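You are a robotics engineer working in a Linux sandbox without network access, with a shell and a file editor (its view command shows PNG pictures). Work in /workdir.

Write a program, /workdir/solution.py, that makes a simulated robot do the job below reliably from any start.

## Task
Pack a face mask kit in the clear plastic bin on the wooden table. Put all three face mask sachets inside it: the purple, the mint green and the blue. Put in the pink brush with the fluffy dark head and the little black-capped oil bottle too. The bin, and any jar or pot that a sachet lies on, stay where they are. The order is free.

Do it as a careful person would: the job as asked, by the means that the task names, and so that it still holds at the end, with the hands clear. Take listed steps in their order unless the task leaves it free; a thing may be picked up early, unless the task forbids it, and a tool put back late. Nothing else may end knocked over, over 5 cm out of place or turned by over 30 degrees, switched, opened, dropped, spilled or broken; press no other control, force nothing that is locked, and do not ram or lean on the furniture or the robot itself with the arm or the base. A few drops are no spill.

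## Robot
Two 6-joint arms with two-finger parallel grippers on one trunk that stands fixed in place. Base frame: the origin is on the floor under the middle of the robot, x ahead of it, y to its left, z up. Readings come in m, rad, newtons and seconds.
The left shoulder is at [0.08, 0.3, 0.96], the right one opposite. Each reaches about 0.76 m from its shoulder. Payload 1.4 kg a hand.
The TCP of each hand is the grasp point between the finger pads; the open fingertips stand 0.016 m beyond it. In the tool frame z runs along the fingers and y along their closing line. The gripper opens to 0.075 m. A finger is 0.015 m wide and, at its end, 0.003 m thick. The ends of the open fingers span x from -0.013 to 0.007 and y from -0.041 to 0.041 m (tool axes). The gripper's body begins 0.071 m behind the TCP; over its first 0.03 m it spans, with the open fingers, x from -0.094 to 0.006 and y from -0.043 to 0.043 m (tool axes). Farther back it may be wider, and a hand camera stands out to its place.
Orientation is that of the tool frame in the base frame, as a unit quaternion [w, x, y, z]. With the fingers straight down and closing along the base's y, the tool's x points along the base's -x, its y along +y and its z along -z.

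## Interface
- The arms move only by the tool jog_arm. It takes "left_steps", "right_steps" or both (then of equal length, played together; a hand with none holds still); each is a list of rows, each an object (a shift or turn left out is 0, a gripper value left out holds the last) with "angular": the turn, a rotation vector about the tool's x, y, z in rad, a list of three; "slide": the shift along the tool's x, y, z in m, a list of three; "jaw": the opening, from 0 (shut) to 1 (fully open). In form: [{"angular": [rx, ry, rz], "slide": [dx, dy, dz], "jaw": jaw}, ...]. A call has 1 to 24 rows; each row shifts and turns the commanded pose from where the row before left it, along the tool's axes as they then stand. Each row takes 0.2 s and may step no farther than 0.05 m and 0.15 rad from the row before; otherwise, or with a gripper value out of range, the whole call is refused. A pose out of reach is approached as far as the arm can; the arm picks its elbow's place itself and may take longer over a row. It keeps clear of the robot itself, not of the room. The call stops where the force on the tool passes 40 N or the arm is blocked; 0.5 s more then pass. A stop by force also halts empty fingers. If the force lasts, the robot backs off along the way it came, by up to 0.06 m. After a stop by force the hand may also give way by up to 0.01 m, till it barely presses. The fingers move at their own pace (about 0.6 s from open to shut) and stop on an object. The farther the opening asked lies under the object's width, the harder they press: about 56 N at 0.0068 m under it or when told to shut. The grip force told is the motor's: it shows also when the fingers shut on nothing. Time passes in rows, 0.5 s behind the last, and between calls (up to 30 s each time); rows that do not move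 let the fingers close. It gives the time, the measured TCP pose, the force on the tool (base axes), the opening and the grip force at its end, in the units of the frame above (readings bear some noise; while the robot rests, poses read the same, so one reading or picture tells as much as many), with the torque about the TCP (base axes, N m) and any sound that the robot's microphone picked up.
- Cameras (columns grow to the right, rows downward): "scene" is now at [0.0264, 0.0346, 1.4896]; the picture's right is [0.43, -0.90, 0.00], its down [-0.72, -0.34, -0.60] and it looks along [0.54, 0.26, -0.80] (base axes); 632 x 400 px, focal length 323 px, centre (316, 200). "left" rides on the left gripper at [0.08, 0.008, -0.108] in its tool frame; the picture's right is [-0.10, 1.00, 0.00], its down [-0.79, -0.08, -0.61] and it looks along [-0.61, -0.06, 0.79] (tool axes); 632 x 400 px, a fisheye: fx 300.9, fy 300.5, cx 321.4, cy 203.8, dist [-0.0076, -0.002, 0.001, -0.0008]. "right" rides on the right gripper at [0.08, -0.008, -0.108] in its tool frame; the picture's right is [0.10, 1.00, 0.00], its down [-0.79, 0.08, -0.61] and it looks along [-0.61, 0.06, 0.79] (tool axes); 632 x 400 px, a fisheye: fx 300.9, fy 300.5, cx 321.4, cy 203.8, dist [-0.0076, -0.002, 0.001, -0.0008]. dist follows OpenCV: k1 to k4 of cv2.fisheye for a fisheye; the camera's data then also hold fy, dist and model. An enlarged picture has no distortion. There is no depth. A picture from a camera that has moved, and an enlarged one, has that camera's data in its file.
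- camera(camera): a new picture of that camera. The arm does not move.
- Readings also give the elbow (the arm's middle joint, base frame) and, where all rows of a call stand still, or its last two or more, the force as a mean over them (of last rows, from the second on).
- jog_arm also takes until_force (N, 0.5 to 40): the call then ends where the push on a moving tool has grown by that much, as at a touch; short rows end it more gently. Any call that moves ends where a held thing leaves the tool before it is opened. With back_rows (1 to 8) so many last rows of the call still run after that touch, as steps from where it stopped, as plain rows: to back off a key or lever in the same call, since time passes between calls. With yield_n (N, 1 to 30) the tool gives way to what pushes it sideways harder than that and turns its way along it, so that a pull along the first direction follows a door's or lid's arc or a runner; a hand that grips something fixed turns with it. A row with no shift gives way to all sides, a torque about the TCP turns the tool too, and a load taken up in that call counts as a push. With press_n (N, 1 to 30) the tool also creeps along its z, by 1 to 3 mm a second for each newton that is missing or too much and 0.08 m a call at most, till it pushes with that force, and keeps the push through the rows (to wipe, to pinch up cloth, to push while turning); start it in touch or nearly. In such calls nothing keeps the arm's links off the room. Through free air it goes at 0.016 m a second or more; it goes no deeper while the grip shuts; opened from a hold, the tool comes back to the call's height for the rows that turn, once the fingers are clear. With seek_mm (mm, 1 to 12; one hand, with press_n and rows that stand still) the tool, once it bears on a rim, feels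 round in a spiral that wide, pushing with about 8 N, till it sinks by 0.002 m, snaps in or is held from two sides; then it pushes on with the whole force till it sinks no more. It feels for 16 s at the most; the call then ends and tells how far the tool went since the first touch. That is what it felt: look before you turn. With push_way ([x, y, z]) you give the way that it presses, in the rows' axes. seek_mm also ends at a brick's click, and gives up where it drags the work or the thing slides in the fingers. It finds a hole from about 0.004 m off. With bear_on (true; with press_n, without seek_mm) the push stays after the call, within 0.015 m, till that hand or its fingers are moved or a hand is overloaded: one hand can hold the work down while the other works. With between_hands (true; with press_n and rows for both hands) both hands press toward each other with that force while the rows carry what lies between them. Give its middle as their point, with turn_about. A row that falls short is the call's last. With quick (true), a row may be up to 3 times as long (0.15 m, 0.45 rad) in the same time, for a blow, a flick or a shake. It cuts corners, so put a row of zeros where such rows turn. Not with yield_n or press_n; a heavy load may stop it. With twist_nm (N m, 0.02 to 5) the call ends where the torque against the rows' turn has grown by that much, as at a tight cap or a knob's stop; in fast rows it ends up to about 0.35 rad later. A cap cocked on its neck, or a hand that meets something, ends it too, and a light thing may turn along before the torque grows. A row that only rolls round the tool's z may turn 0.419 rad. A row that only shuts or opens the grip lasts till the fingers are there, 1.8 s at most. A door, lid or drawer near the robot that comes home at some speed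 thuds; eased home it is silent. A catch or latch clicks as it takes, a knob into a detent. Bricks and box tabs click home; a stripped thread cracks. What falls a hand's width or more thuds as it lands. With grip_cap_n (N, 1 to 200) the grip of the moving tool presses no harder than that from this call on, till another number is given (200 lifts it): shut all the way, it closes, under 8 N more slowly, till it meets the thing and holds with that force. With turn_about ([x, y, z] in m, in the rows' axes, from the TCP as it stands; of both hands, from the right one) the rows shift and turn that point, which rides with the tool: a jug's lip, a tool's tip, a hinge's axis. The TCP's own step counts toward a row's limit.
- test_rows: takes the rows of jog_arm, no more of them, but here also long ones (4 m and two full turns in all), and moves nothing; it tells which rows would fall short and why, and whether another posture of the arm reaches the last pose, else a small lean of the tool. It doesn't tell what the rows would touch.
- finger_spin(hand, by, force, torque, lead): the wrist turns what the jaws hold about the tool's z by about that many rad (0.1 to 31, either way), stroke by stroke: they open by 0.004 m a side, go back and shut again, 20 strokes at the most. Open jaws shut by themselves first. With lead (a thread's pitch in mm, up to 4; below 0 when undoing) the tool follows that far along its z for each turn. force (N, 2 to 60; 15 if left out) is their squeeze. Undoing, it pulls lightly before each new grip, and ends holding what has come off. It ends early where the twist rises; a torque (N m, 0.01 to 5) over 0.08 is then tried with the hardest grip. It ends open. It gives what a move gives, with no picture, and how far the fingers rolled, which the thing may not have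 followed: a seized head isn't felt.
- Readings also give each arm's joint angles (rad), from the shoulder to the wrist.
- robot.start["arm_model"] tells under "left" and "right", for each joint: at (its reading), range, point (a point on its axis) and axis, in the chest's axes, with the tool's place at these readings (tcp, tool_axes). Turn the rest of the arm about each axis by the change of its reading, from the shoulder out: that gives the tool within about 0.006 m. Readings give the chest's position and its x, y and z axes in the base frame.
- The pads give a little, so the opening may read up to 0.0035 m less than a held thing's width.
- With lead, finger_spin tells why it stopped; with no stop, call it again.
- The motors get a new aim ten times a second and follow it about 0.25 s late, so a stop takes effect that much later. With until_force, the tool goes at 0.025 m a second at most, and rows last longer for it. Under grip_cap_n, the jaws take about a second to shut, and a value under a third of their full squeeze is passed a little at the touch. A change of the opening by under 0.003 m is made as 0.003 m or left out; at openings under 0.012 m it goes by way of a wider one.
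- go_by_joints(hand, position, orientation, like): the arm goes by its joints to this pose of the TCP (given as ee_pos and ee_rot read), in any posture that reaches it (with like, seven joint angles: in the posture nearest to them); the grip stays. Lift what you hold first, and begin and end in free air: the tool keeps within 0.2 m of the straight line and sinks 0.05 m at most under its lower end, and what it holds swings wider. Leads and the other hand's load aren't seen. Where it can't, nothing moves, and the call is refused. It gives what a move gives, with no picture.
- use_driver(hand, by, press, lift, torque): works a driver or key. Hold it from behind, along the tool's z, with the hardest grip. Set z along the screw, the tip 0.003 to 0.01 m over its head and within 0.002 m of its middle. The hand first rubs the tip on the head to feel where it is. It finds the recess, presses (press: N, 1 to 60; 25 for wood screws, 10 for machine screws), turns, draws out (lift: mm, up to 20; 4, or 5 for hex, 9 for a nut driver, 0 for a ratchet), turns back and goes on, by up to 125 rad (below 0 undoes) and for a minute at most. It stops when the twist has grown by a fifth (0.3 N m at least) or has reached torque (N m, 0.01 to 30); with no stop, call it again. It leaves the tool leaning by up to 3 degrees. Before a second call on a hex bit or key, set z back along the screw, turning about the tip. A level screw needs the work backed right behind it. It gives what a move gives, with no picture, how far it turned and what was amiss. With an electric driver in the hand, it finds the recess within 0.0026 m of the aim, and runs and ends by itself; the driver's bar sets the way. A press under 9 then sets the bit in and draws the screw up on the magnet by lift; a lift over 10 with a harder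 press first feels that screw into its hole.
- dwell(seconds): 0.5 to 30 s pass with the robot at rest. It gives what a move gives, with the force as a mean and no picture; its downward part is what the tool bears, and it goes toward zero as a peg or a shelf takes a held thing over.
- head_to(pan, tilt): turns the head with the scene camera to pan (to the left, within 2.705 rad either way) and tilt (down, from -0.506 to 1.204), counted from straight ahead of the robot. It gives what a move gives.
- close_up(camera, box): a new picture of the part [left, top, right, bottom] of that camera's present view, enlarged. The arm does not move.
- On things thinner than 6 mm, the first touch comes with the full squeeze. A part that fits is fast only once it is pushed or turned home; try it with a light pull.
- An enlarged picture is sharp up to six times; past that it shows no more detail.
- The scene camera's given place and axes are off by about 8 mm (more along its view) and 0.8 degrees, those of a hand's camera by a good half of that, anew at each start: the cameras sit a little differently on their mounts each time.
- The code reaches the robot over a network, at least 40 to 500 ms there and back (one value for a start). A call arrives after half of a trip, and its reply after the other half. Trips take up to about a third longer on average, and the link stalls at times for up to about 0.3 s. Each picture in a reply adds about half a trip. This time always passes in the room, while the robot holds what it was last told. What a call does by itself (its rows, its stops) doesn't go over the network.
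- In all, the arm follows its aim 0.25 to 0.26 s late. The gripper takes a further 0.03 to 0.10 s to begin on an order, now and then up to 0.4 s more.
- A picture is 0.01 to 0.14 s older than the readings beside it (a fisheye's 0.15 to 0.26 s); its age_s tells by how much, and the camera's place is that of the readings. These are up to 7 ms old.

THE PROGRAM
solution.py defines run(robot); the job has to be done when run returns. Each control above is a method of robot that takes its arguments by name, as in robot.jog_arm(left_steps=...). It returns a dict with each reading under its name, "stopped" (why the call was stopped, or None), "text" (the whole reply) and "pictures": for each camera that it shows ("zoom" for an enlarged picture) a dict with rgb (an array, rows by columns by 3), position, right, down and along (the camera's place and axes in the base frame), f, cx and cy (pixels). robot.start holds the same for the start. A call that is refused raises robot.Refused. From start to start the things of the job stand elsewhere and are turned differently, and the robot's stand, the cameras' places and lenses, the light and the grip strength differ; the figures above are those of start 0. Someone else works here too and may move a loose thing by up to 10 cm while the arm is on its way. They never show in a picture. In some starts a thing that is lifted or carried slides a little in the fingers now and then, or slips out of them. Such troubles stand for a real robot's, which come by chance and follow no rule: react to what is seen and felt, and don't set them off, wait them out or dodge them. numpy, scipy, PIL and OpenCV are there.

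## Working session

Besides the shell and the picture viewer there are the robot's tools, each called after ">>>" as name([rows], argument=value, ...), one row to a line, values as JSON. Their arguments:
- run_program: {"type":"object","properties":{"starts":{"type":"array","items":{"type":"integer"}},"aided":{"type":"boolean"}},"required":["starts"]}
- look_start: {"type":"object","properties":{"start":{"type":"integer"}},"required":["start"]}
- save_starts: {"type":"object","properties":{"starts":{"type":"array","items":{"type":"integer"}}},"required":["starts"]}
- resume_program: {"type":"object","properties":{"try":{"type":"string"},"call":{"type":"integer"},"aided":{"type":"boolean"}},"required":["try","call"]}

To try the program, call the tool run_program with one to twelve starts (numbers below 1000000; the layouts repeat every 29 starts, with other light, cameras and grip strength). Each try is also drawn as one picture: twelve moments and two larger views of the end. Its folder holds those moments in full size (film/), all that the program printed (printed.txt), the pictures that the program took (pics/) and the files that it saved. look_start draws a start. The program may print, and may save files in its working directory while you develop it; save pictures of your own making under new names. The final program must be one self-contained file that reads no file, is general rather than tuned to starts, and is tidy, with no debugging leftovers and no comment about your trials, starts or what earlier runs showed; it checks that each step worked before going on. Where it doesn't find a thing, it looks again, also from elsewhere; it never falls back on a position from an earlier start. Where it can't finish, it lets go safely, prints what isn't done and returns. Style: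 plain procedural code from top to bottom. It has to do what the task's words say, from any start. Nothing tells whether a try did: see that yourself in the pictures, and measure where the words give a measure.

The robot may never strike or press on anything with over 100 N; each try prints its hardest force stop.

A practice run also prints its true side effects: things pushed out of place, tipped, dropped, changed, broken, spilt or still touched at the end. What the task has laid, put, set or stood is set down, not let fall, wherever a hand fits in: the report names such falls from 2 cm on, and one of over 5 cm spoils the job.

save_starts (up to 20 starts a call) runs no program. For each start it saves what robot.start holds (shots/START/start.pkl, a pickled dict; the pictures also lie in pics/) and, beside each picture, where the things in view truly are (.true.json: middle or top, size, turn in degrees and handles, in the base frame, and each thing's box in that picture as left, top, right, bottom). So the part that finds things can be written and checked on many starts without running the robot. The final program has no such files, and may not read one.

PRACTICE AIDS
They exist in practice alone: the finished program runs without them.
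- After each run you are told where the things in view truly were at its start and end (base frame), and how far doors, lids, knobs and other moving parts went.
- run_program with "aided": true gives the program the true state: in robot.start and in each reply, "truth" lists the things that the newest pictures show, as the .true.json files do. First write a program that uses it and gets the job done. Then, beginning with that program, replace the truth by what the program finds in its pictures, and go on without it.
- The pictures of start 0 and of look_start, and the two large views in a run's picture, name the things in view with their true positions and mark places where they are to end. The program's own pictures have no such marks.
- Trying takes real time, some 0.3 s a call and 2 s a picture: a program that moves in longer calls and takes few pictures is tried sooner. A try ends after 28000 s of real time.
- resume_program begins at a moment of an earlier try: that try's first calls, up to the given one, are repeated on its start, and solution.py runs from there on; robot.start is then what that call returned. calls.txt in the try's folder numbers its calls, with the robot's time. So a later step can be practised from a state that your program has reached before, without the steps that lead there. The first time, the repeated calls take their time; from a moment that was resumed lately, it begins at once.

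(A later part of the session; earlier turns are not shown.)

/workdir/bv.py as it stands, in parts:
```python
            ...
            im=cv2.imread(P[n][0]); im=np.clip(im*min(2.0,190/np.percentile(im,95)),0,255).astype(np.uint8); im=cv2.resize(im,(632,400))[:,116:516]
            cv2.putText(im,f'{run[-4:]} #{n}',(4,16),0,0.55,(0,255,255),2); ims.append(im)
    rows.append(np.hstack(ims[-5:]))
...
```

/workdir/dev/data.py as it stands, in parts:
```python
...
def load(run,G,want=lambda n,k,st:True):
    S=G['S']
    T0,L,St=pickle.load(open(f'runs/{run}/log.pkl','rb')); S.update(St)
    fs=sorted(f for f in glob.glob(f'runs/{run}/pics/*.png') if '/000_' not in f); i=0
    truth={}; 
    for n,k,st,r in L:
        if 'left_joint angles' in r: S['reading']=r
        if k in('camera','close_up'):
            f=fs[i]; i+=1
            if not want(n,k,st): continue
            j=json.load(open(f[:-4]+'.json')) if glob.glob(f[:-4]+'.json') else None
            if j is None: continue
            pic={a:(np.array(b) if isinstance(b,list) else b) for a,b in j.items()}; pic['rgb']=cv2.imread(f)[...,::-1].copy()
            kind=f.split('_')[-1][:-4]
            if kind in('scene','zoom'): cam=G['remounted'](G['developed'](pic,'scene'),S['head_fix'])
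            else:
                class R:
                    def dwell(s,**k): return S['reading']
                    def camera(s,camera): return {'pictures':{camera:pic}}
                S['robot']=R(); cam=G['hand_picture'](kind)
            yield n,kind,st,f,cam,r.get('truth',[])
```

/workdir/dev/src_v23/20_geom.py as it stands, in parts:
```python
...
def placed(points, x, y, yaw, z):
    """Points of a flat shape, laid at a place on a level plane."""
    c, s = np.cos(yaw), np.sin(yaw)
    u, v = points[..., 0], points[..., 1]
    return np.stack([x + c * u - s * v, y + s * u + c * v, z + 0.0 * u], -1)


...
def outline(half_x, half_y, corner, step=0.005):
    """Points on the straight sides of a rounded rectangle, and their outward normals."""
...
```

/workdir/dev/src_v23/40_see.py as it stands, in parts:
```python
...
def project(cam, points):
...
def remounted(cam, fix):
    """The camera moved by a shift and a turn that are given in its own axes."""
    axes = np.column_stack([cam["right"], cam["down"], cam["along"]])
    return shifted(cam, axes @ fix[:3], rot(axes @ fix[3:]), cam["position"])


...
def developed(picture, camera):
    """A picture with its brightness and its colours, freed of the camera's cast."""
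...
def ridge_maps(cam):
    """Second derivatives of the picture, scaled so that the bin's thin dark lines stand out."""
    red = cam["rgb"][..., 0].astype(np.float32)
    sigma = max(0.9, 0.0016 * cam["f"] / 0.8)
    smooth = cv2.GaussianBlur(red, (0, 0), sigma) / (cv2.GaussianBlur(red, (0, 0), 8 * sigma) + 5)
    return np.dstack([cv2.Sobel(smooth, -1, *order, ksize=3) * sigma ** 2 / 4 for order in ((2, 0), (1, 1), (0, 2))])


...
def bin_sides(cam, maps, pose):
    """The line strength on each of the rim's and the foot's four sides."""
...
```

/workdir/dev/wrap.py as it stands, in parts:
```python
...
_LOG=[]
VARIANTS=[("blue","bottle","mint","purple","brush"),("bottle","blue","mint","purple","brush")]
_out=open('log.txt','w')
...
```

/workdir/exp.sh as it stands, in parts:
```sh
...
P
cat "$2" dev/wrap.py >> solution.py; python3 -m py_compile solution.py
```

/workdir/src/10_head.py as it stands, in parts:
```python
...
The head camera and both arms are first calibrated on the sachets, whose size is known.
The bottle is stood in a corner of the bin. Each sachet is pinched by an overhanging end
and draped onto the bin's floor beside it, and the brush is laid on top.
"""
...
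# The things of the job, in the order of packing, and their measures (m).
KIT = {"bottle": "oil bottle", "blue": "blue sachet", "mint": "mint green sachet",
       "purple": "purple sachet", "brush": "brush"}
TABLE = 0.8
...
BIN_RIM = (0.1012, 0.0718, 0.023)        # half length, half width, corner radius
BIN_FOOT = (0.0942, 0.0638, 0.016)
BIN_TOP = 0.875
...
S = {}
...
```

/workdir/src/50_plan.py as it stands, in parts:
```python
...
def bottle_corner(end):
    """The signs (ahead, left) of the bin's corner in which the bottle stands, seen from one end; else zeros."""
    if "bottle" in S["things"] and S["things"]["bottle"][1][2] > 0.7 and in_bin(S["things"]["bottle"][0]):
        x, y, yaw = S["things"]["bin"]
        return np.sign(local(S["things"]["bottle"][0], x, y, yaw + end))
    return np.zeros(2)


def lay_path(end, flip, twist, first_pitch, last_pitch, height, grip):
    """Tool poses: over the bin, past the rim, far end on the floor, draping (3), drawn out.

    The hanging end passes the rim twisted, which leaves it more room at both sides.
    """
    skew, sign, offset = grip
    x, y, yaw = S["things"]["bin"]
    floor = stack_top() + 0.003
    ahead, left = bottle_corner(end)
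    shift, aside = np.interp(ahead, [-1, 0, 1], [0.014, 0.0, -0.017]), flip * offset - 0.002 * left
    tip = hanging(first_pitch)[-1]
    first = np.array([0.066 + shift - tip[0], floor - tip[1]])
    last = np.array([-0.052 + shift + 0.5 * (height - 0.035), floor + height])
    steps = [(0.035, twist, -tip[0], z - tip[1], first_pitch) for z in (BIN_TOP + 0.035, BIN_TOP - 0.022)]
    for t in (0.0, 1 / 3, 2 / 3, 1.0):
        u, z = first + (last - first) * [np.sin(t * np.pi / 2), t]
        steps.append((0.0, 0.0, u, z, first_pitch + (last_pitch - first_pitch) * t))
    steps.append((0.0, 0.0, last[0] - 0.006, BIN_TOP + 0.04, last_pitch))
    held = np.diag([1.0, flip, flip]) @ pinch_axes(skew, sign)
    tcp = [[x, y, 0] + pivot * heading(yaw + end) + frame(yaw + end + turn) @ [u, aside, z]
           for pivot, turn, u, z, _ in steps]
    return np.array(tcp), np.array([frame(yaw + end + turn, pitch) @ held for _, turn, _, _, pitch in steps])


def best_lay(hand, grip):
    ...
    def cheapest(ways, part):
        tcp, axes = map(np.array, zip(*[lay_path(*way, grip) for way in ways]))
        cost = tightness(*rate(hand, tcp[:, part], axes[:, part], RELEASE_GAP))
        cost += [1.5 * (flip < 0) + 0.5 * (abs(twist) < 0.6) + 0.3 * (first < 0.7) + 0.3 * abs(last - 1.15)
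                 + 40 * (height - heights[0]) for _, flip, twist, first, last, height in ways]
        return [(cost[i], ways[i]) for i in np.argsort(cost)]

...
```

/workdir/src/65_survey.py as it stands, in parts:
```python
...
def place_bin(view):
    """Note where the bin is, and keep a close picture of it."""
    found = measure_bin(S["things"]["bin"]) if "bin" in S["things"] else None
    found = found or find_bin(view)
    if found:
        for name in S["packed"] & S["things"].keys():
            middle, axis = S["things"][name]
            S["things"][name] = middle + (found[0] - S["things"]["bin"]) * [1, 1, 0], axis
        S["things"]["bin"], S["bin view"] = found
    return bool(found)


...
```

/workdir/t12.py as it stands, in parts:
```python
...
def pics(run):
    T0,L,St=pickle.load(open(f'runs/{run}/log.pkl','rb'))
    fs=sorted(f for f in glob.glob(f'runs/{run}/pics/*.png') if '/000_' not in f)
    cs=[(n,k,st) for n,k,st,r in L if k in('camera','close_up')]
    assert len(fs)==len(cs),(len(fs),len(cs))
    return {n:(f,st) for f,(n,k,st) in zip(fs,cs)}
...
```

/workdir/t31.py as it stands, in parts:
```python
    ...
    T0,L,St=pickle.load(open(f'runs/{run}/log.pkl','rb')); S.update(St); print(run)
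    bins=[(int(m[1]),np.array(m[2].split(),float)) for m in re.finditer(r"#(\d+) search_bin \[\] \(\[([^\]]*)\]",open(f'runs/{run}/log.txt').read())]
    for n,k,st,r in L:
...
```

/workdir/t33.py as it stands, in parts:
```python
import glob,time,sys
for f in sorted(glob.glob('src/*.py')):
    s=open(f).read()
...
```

```bash
cd /workdir && cat o3.txt o4.txt | awk '{print $1,$7,$8,$9,$10,$11}' | tail -n +9 | tr '\n' ';'; pkill -f t33.py; python3 - <<'E'
def sub(path, old, new, count=1):
    s=open(path).read()
    assert old in s, (path, old[:60])
    open(path,'w').write(s.replace(old,new,count))
P='src/50_plan.py'
sub(P,'''                 + 40 * (height - heights[0]) for _, flip, twist, first, last, height in ways]''','''                 + 40 * (height - heights[0]) + 5 * (bottle_corner(end)[0] > 0)
                 for end, flip, twist, first, last, height in ways]''')
sub(P,'[0.014, 0.0, -0.017]','[0.013, 0.0, -0.017]')
sub('src/10_head.py','''KIT = {"bottle": "oil bottle", "blue": "blue sachet", "mint": "mint green sachet",''','''KIT = {"blue": "blue sachet", "bottle": "oil bottle", "mint": "mint green sachet",''')
sub('src/10_head.py','''The bottle is stood in a corner of the bin. Each sachet is pinched by an overhanging end
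and draped onto the bin's floor beside it, and the brush is laid on top.''','''Each sachet is pinched by an overhanging end and draped into the bin. The bottle goes
into a corner after the first one, as its weight would crumple a stack of them, and the
brush is laid on top.''')
s=open('dev/wrap.py').read()
s=s.replace('VARIANTS=[("blue","bottle","mint","purple","brush"),("bottle","blue","mint","purple","brush")]','VARIANTS=[]')
open('dev/wrap.py','w').write(s)
E
echo; grep -B3 -A6 "FAILED" runs/025_start9002/log.txt | cut -c1-200 | head -30; grep -B3 -A12 "FAILED" runs/025_start9009/log.txt | cut -c1-200|grep -v "^ "; cat pv.py
```

```text
15 blue 3.9 c1 b2.4 0.6/0.2;26 blue 4.2 c2 b2.0 0.6/0.2;19 blue 4.1 c3 b1.9 0.8/0.3;10 blue 3.9 c1 b1.9 0.3/0.6;11 blue 3.0 c3 b2.0 0.2/0.1;16 blue 3.9 c1 b1.6 0.8/0.5;17 blue 4.5 c3 b1.5 0.5/0.1;18 blue 4.4 c1 b2.0 0.5/1.0;20 blue 2.9 c2 b1.5 0.2/0.1;21 blue 4.6 c1 b1.9 0.3/0.5;22 blue 2.9 c2 b1.8 0.2/0.1;
#67 survey [] ()
#67 plan_sachet ['blue'] (1.6, left, (0.5236, -1, 0), (0, 0.2269))
#71 fit_sachet ['blue'] ([ 0.4739  0.2157 -0.0037  0.856 ], 0.4783)
#71 FAILED the blue sachet is not seen where it was in g>take_sachet>g>still_there
#74 search_bin [] ([0.506  0.0556 1.5766], [0.751  0.9401 0.9593 0.9898])
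#74 fit_sachet ['blue'] ([ 0.4785  0.2367 -0.0033  0.856 ], 1)
#74 see_on_table ['bottle'] (0.9006, ([ 0.3669 -0.1917  0.8415], [0. 0. 1.]))
#74 fit_sachet ['mint'] ([0.6579 0.1863 3.1389 0.898 ], 1)
#74 fit_sachet ['purple'] ([ 0.557  -0.2224 -0.0043  0.856 ], 0.3913)
#75 fit_sachet ['purple'] ([ 0.5566 -0.2228 -0.0027  0.8561], 0.9457)
#92 FAILED the bin is not seen where it was in set_solid_down>check_bin>g>still_there
#99 search_bin [] ([ 0.5776 -0.0462  2.8168], [0.5806 0.959  0.9916 0.9997])
#99 survey [] ()
#103 still_there ['bin'] True
#118 search_bin [] ([ 0.5778 -0.0461  2.8188], [0.5145 0.9603 0.9867 0.9996])
#118 see_on_table ['bottle'] (0.8309, ([ 0.4995 -0.0599  0.8415], [0. 0. 1.]))
#119 see_on_table ['bottle'] (0.8503, ([ 0.4988 -0.0594  0.8415], [0. 0. 1.]))
#119 see_in_bin ['bottle'] (0.7865, ([ 0.4965 -0.0592  0.8445], [0. 0. 1.]))
#119 fit_sachet ['blue'] ([0.5804 0.1821 0.0023 0.856 ], 1)
#119 fit_sachet ['mint'] ([0.76   0.1327 0.0024 0.898 ], 1)
#119 fit_sachet ['purple'] ([ 0.6611 -0.2769  3.1428  0.856 ], 0)
#119 see_on_table ['brush'] (0.971, ([0.4385 0.2291 0.81  ], [-0.9966 -0.0825  0.065 ]))
#122 fit_sachet ['purple'] ([ 0.6611 -0.2769  3.1428  0.856 ], 0)
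--
#210 see_on_table ['brush'] (0.9784, ([0.4385 0.2287 0.81  ], [-0.9962 -0.0869  0.065 ]))
#210 survey [] ()
#210 plan_solid ['brush'] (2.09, left, (-0.6981, -1, 0))
#214 FAILED the brush is not seen where it was in g>take_solid>g>still_there
#219 search_bin [] ([ 0.5673 -0.0429  2.8182], [0.5942 0.6418 0.9225 0.9542])
#219 see_on_table ['bottle'] (0.7735, ([ 0.5574 -0.0807  0.816 ], [-0.87   0.493  0.   ]))
#220 see_on_table ['bottle'] (0.8318, ([ 0.5589 -0.0814  0.816 ], [-0.8662  0.4997  0.    ]))
#220 see_on_table ['brush'] (0.9823, ([0.4387 0.2292 0.81  ], [-0.997  -0.0778  0.065 ]))
#220 survey [] ()
#220 plan_solid ['brush'] (2.099, left, (-0.6981, -1, 0))
#224 still_there ['brush'] False
#229 take_solid ['brush', 'left'] {name:brush, grip:(-0.6981, -1, 0), standing:False, offset:[ 0.0061 -0.      0.007 ], gap:0.025, lift:([[0.4364 0.229  0.8183]

# usage: pv.py RUN:lo-hi[:kind] ...   montage of the program's pictures
import sys,numpy as np,cv2
from t12 import pics
ims=[]
for a in sys.argv[1:]:
    a=a.split(':'); lo,hi=(map(int,(a[1].split('-')*2)[:2])); P=pics(a[0])
    for n in sorted(P):
        if lo<=n<=hi and (len(a)<3 or a[2] in P[n][0]):
            im=cv2.imread(P[n][0]); im=np.clip(im*min(2.0,190/np.percentile(im,95)),0,255).astype(np.uint8); im=cv2.resize(im,(632,400))
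            cv2.putText(im,f'{a[0]} #{n}',(4,16),0,0.55,(0,255,255),2); ims.append(im)
c=min(3,len(ims))
while len(ims)%c: ims.append(ims[0]*0)
M=np.vstack([np.hstack(ims[i:i+c]) for i in range(0,len(ims),c)]); s=min(1,1500/M.shape[1]); cv2.imwrite('m.png',cv2.resize(M,None,fx=s,fy=s,interpolation=cv2.INTER_AREA))
```

```bash
cd /workdir && for d in runs/025_*; do echo $d $(grep "search_bin" $d/log.txt | sed 's/.*(\[//; s/\], \[/ |/; s/\])//' | awk '{printf "(%.0f %.0f %.1f|%.2f) ", $1*1000,$2*1000,$3*57.3,$6}'); done; python3 pv.py 025_start9002:71-71 025_start9009:214-214 025_start9009:219-219:zoom 025_start9009:92-92 025_start9009:119-122:zoom; cat t12.py | head -20
```

```text
runs/025_start8990 (469 173 21.9|1.00) (469 172 22.0|1.00) (469 172 22.0|0.99) (469 172 22.1|0.99) (469 172 21.9|0.99) (470 173 22.3|0.99) (444 163 22.0|0.81) (467 172 21.2|0.98)
runs/025_start8991 (631 148 86.5|0.96) (631 148 86.7|0.97) (631 148 86.7|0.98) (631 148 86.8|0.95) (631 147 87.0|0.87) (630 147 87.1|0.82) (630 147 86.9|0.86) (630 148 87.5|0.86)
runs/025_start8994 (537 20 76.6|0.95) (537 20 76.7|0.96) (524 49 81.9|0.62) (490 54 82.0|0.98) (490 54 82.0|0.98) (490 54 82.1|0.98) (489 53 82.2|0.98) (489 54 82.2|0.98) (489 54 82.1|0.97) (485 51 82.2|0.97)
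runs/025_start8997 (386 175 16.1|0.99) (386 175 16.3|0.99) (386 175 16.3|0.99) (386 175 16.3|0.99) (386 174 15.9|0.95) (388 175 15.7|0.98) (388 175 15.6|0.93) (381 172 15.6|0.90) (388 174 15.8|0.99) (388 174 15.7|0.99) (381 172 15.8|0.93)
runs/025_start9000 (482 41 28.5|0.99) (482 41 28.6|1.00) (482 41 28.6|1.00) (482 40 28.9|0.99) (482 40 28.8|0.99) (482 38 27.6|0.99) (481 38 27.5|0.99) (481 38 27.9|0.98)
runs/025_start9002 (506 56 90.3|0.97) (506 56 90.3|0.95) (506 56 90.3|0.96) (506 56 90.3|0.96) (506 55 90.5|0.96) (506 55 90.5|0.96) (505 56 90.2|0.98) (505 56 90.4|0.99) (504 56 89.4|0.97)
runs/025_start9003 (602 175 68.0|0.91) (602 175 68.0|0.96) (602 174 68.0|0.96) (602 174 68.2|0.96) (601 174 67.9|0.97) (601 175 68.2|0.98) (600 174 68.5|0.95) (600 174 68.5|0.96)
runs/025_start9004 (595 205 82.3|0.94) (595 204 82.1|0.97) (595 204 82.2|0.97) (595 204 82.2|0.96) (594 205 82.0|0.97) (594 204 82.5|0.99) (594 204 82.0|0.99) (594 205 81.7|0.97)
runs/025_start9009 (578 -46 161.4|0.98) (578 -46 161.3|0.99) (578 -46 161.3|0.99) (578 -46 161.4|0.99) (578 -46 161.5|0.99) (578 -48 161.1|0.95) (566 -42 161.8|0.90) (567 -44 160.8|0.93) (567 -43 161.5|0.92) (578 -48 161.5|0.91)
runs/025_start9013 (571 156 108.2|0.99) (571 155 108.0|0.99) (571 155 108.0|0.99) (571 155 108.2|0.99) (570 156 108.5|0.97) (570 156 108.7|0.97) (570 156 108.7|0.97) (563 163 107.9|0.98)
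runs/025_start9015 (561 -14 112.5|0.98) (561 -14 112.4|0.98) (561 -14 112.4|0.97) (561 -14 112.4|0.98) (561 -14 112.4|0.96) (561 -15 112.6|0.97) (560 -15 112.2|0.98) (560 -15 112.5|0.99)
runs/025_start9017 (582 151 65.8|0.96) (582 151 65.8|0.98) (582 151 65.8|0.98) (582 151 65.9|0.96) (582 151 66.0|0.98) (582 151 66.2|0.99) (581 151 66.2|0.99) (578 143 66.6|0.89) (581 152 65.3|0.97) (581 151 66.1|0.99)
import pickle,sys,glob,json,numpy as np,cv2
# montage of hand pictures by call stack
def pics(run):
    T0,L,St=pickle.load(open(f'runs/{run}/log.pkl','rb'))
    fs=sorted(f for f in glob.glob(f'runs/{run}/pics/*.png') if '/000_' not in f)
    cs=[(n,k,st) for n,k,st,r in L if k in('camera','close_up')]
    assert len(fs)==len(cs),(len(fs),len(cs))
    return {n:(f,st) for f,(n,k,st) in zip(fs,cs)}
if __name__=='__main__':
    print(' '.join(pics(a.split(':')[0])[int(a.split(':')[1])][0] for a in sys.argv[1:]))
```

View /workdir/m.png

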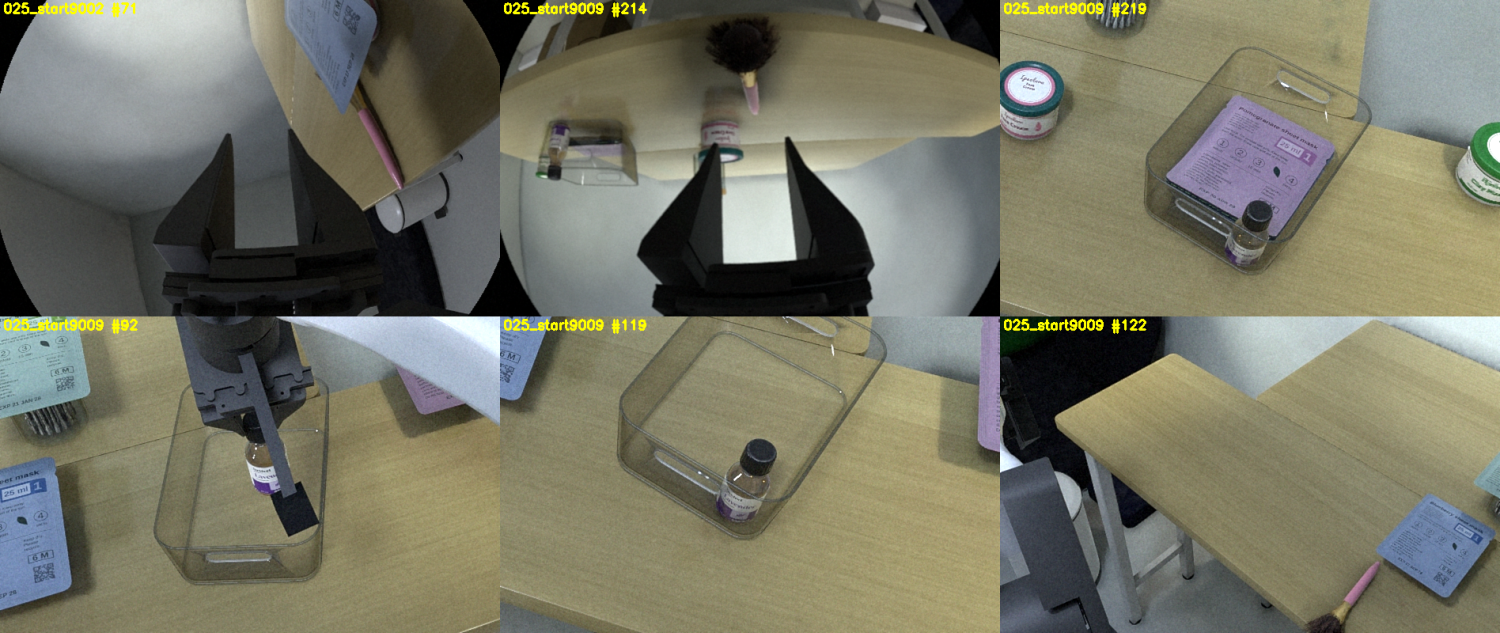

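```bash
cd /workdir && cat dev/data.py | head -40; cat > t34.py <<'E'
import glob,sys,pickle,json,re
for f in sorted(glob.glob('src/*.py')): exec(open(f).read())
from t12 import pics
def load(run,n,P,St):
    f=P[n][0]; j=json.load(open(f[:-4]+'.json')); 
    cam={k:(np.array(v) if isinstance(v,list) else v) for k,v in j.items()}
    cam['rgb']=cv2.imread(f)[...,::-1].copy(); S.update(St)
    return remounted(developed(cam,'scene'),St['head_fix'])
def cases(runs):
    for run in runs:
        T0,L,St=pickle.load(open(f'runs/{run}/log.pkl','rb')); P=pics(run)
        bins={int(m[1]):np.array(m[2].split(),float) for m in re.finditer(r"#(\d+) search_bin \[\] \(\[([^\]]*)\]",open(f'runs/{run}/log.txt').read())}
        prev=None
        for n in sorted(P):
            if 'measure_bin' in P[n][1] and 'zoom' in P[n][0] and n in bins:
                yield run,n,load(run,n,P,St),prev,bins[n]; prev=bins[n]
if __name__=='__main__':
    ims=[]
    for run,n,cam,prev,got in cases(['025_start8990','025_start8997','025_start9009','025_start9017','024_start8700','025_start9013']):
        if prev is not None and np.linalg.norm((prev-got)[:2])>0.005 and len(ims)<9:
            maps=ridge_maps(cam); np.set_printoptions(precision=2,suppress=True)
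            print(run,n,bin_sides(cam,maps,prev),bin_sides(cam,maps,got))
            im=cv2.resize(cam['rgb'][...,::-1],None,fx=1,fy=1); im=np.clip(im*min(2.0,190/np.percentile(im,95)),0,255).astype(np.uint8).copy()
            for pose,col in((prev,(0,255,0)),(got,(0,0,255))):
                for shape,z in((BIN_RIM,BIN_TOP-0.001),(BIN_FOOT,TABLE+0.0015)):
                    for p in project(cam,placed(outline(*shape,0.01)[0],*pose,z)): cv2.circle(im,tuple(np.round(p).astype(int)),1,col,-1)
            im=cv2.resize(im,(632,400))[:,116:516].copy(); cv2.putText(im,f'{run[-4:]} #{n}',(4,16),0,0.55,(0,255,255),2); ims.append(cv2.resize(im,(520,520)))
    while len(ims)%3: ims.append(ims[0]*0)
    cv2.imwrite('m.png',np.vstack([np.hstack(ims[i:i+3]) for i in range(0,len(ims),3)]))
E
cat runs/025_start8990/pics/$(ls runs/025_start8990/pics | grep zoom.json | tail -1) | head -c 600; python3 t34.py
```

```text
# offline access to the pictures of a run, as the program saw them
import glob,json,pickle,numpy as np,cv2
def load(run,G,want=lambda n,k,st:True):
    S=G['S']
    T0,L,St=pickle.load(open(f'runs/{run}/log.pkl','rb')); S.update(St)
    fs=sorted(f for f in glob.glob(f'runs/{run}/pics/*.png') if '/000_' not in f); i=0
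    truth={}; 
    for n,k,st,r in L:
        if 'left_joint angles' in r: S['reading']=r
        if k in('camera','close_up'):
            f=fs[i]; i+=1
            if not want(n,k,st): continue
            j=json.load(open(f[:-4]+'.json')) if glob.glob(f[:-4]+'.json') else None
            if j is None: continue
            pic={a:(np.array(b) if isinstance(b,list) else b) for a,b in j.items()}; pic['rgb']=cv2.imread(f)[...,::-1].copy()
            kind=f.split('_')[-1][:-4]
            if kind in('scene','zoom'): cam=G['remounted'](G['developed'](pic,'scene'),S['head_fix'])
            else:
                class R:
                    def dwell(s,**k): return S['reading']
                    def camera(s,camera): return {'pictures':{camera:pic}}
                S['robot']=R(); cam=G['hand_picture'](kind)
            yield n,kind,st,f,cam,r.get('truth',[])
{"position": [0.0304, 0.0275, 1.4907], "right": [0.3379, -0.9412, 0.0], "down": [-0.7457, -0.2677, -0.6101], "along": [0.5742, 0.2062, -0.7923], "f": 1038.2, "cx": 302.4, "cy": 132.1, "age_s": 0.096}025_start8990 159 [ 0.92  1.    0.46  0.99  0.25 -0.4   0.21  0.6 ] [ 0.53  0.75  0.81  0.83  0.34 -0.31 -0.06  0.57]
025_start8990 192 [-0.51  0.83 -0.01  0.83 -0.05  0.19 -0.02  0.72] [0.97 1.   0.42 0.97 0.06 0.4  0.5  0.75]
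025_start8997 171 [ 0.99  1.   -0.45  1.   -0.04  0.47 -0.18 -0.67] [ 0.56  1.    0.54  0.91 -0.77  0.68 -0.16 -0.33]
025_start8997 192 [ 0.58  0.99  0.27  0.98 -0.68  0.72 -0.05 -0.01] [0.99 1.   0.28 0.96 0.9  0.78 0.36 0.2 ]
025_start8997 222 [ 0.99  0.99 -0.54  0.95  0.6  -0.15 -0.38  0.1 ] [ 0.62  0.99  0.28  0.93  0.43 -0.17 -0.14  0.04]
025_start9009 178 [-0.18  0.96  0.89  1.    0.09 -0.3  -0.02  0.81] [ 0.48  0.9   0.56  0.91  0.04 -0.38  0.68  0.77]
025_start9009 263 [ 0.53  0.46  0.62 -0.91 -0.05  0.64 -0.04  0.3 ] [ 0.24  1.    0.89  0.92 -0.39  0.1   0.45  0.93]
024_start8700 139 [ 0.99  0.99 -0.55  1.    0.22 -0.53  0.53  0.39] [ 0.54  0.8   0.81  0.74  0.05 -0.24 -0.02  0.22]
024_start8700 161 [-0.75  0.04 -0.13 -0.26 -0.15 -0.24 -0.3  -0.27] [ 0.99  1.   -0.09  0.88  0.75 -0.04  0.64  0.08]
```

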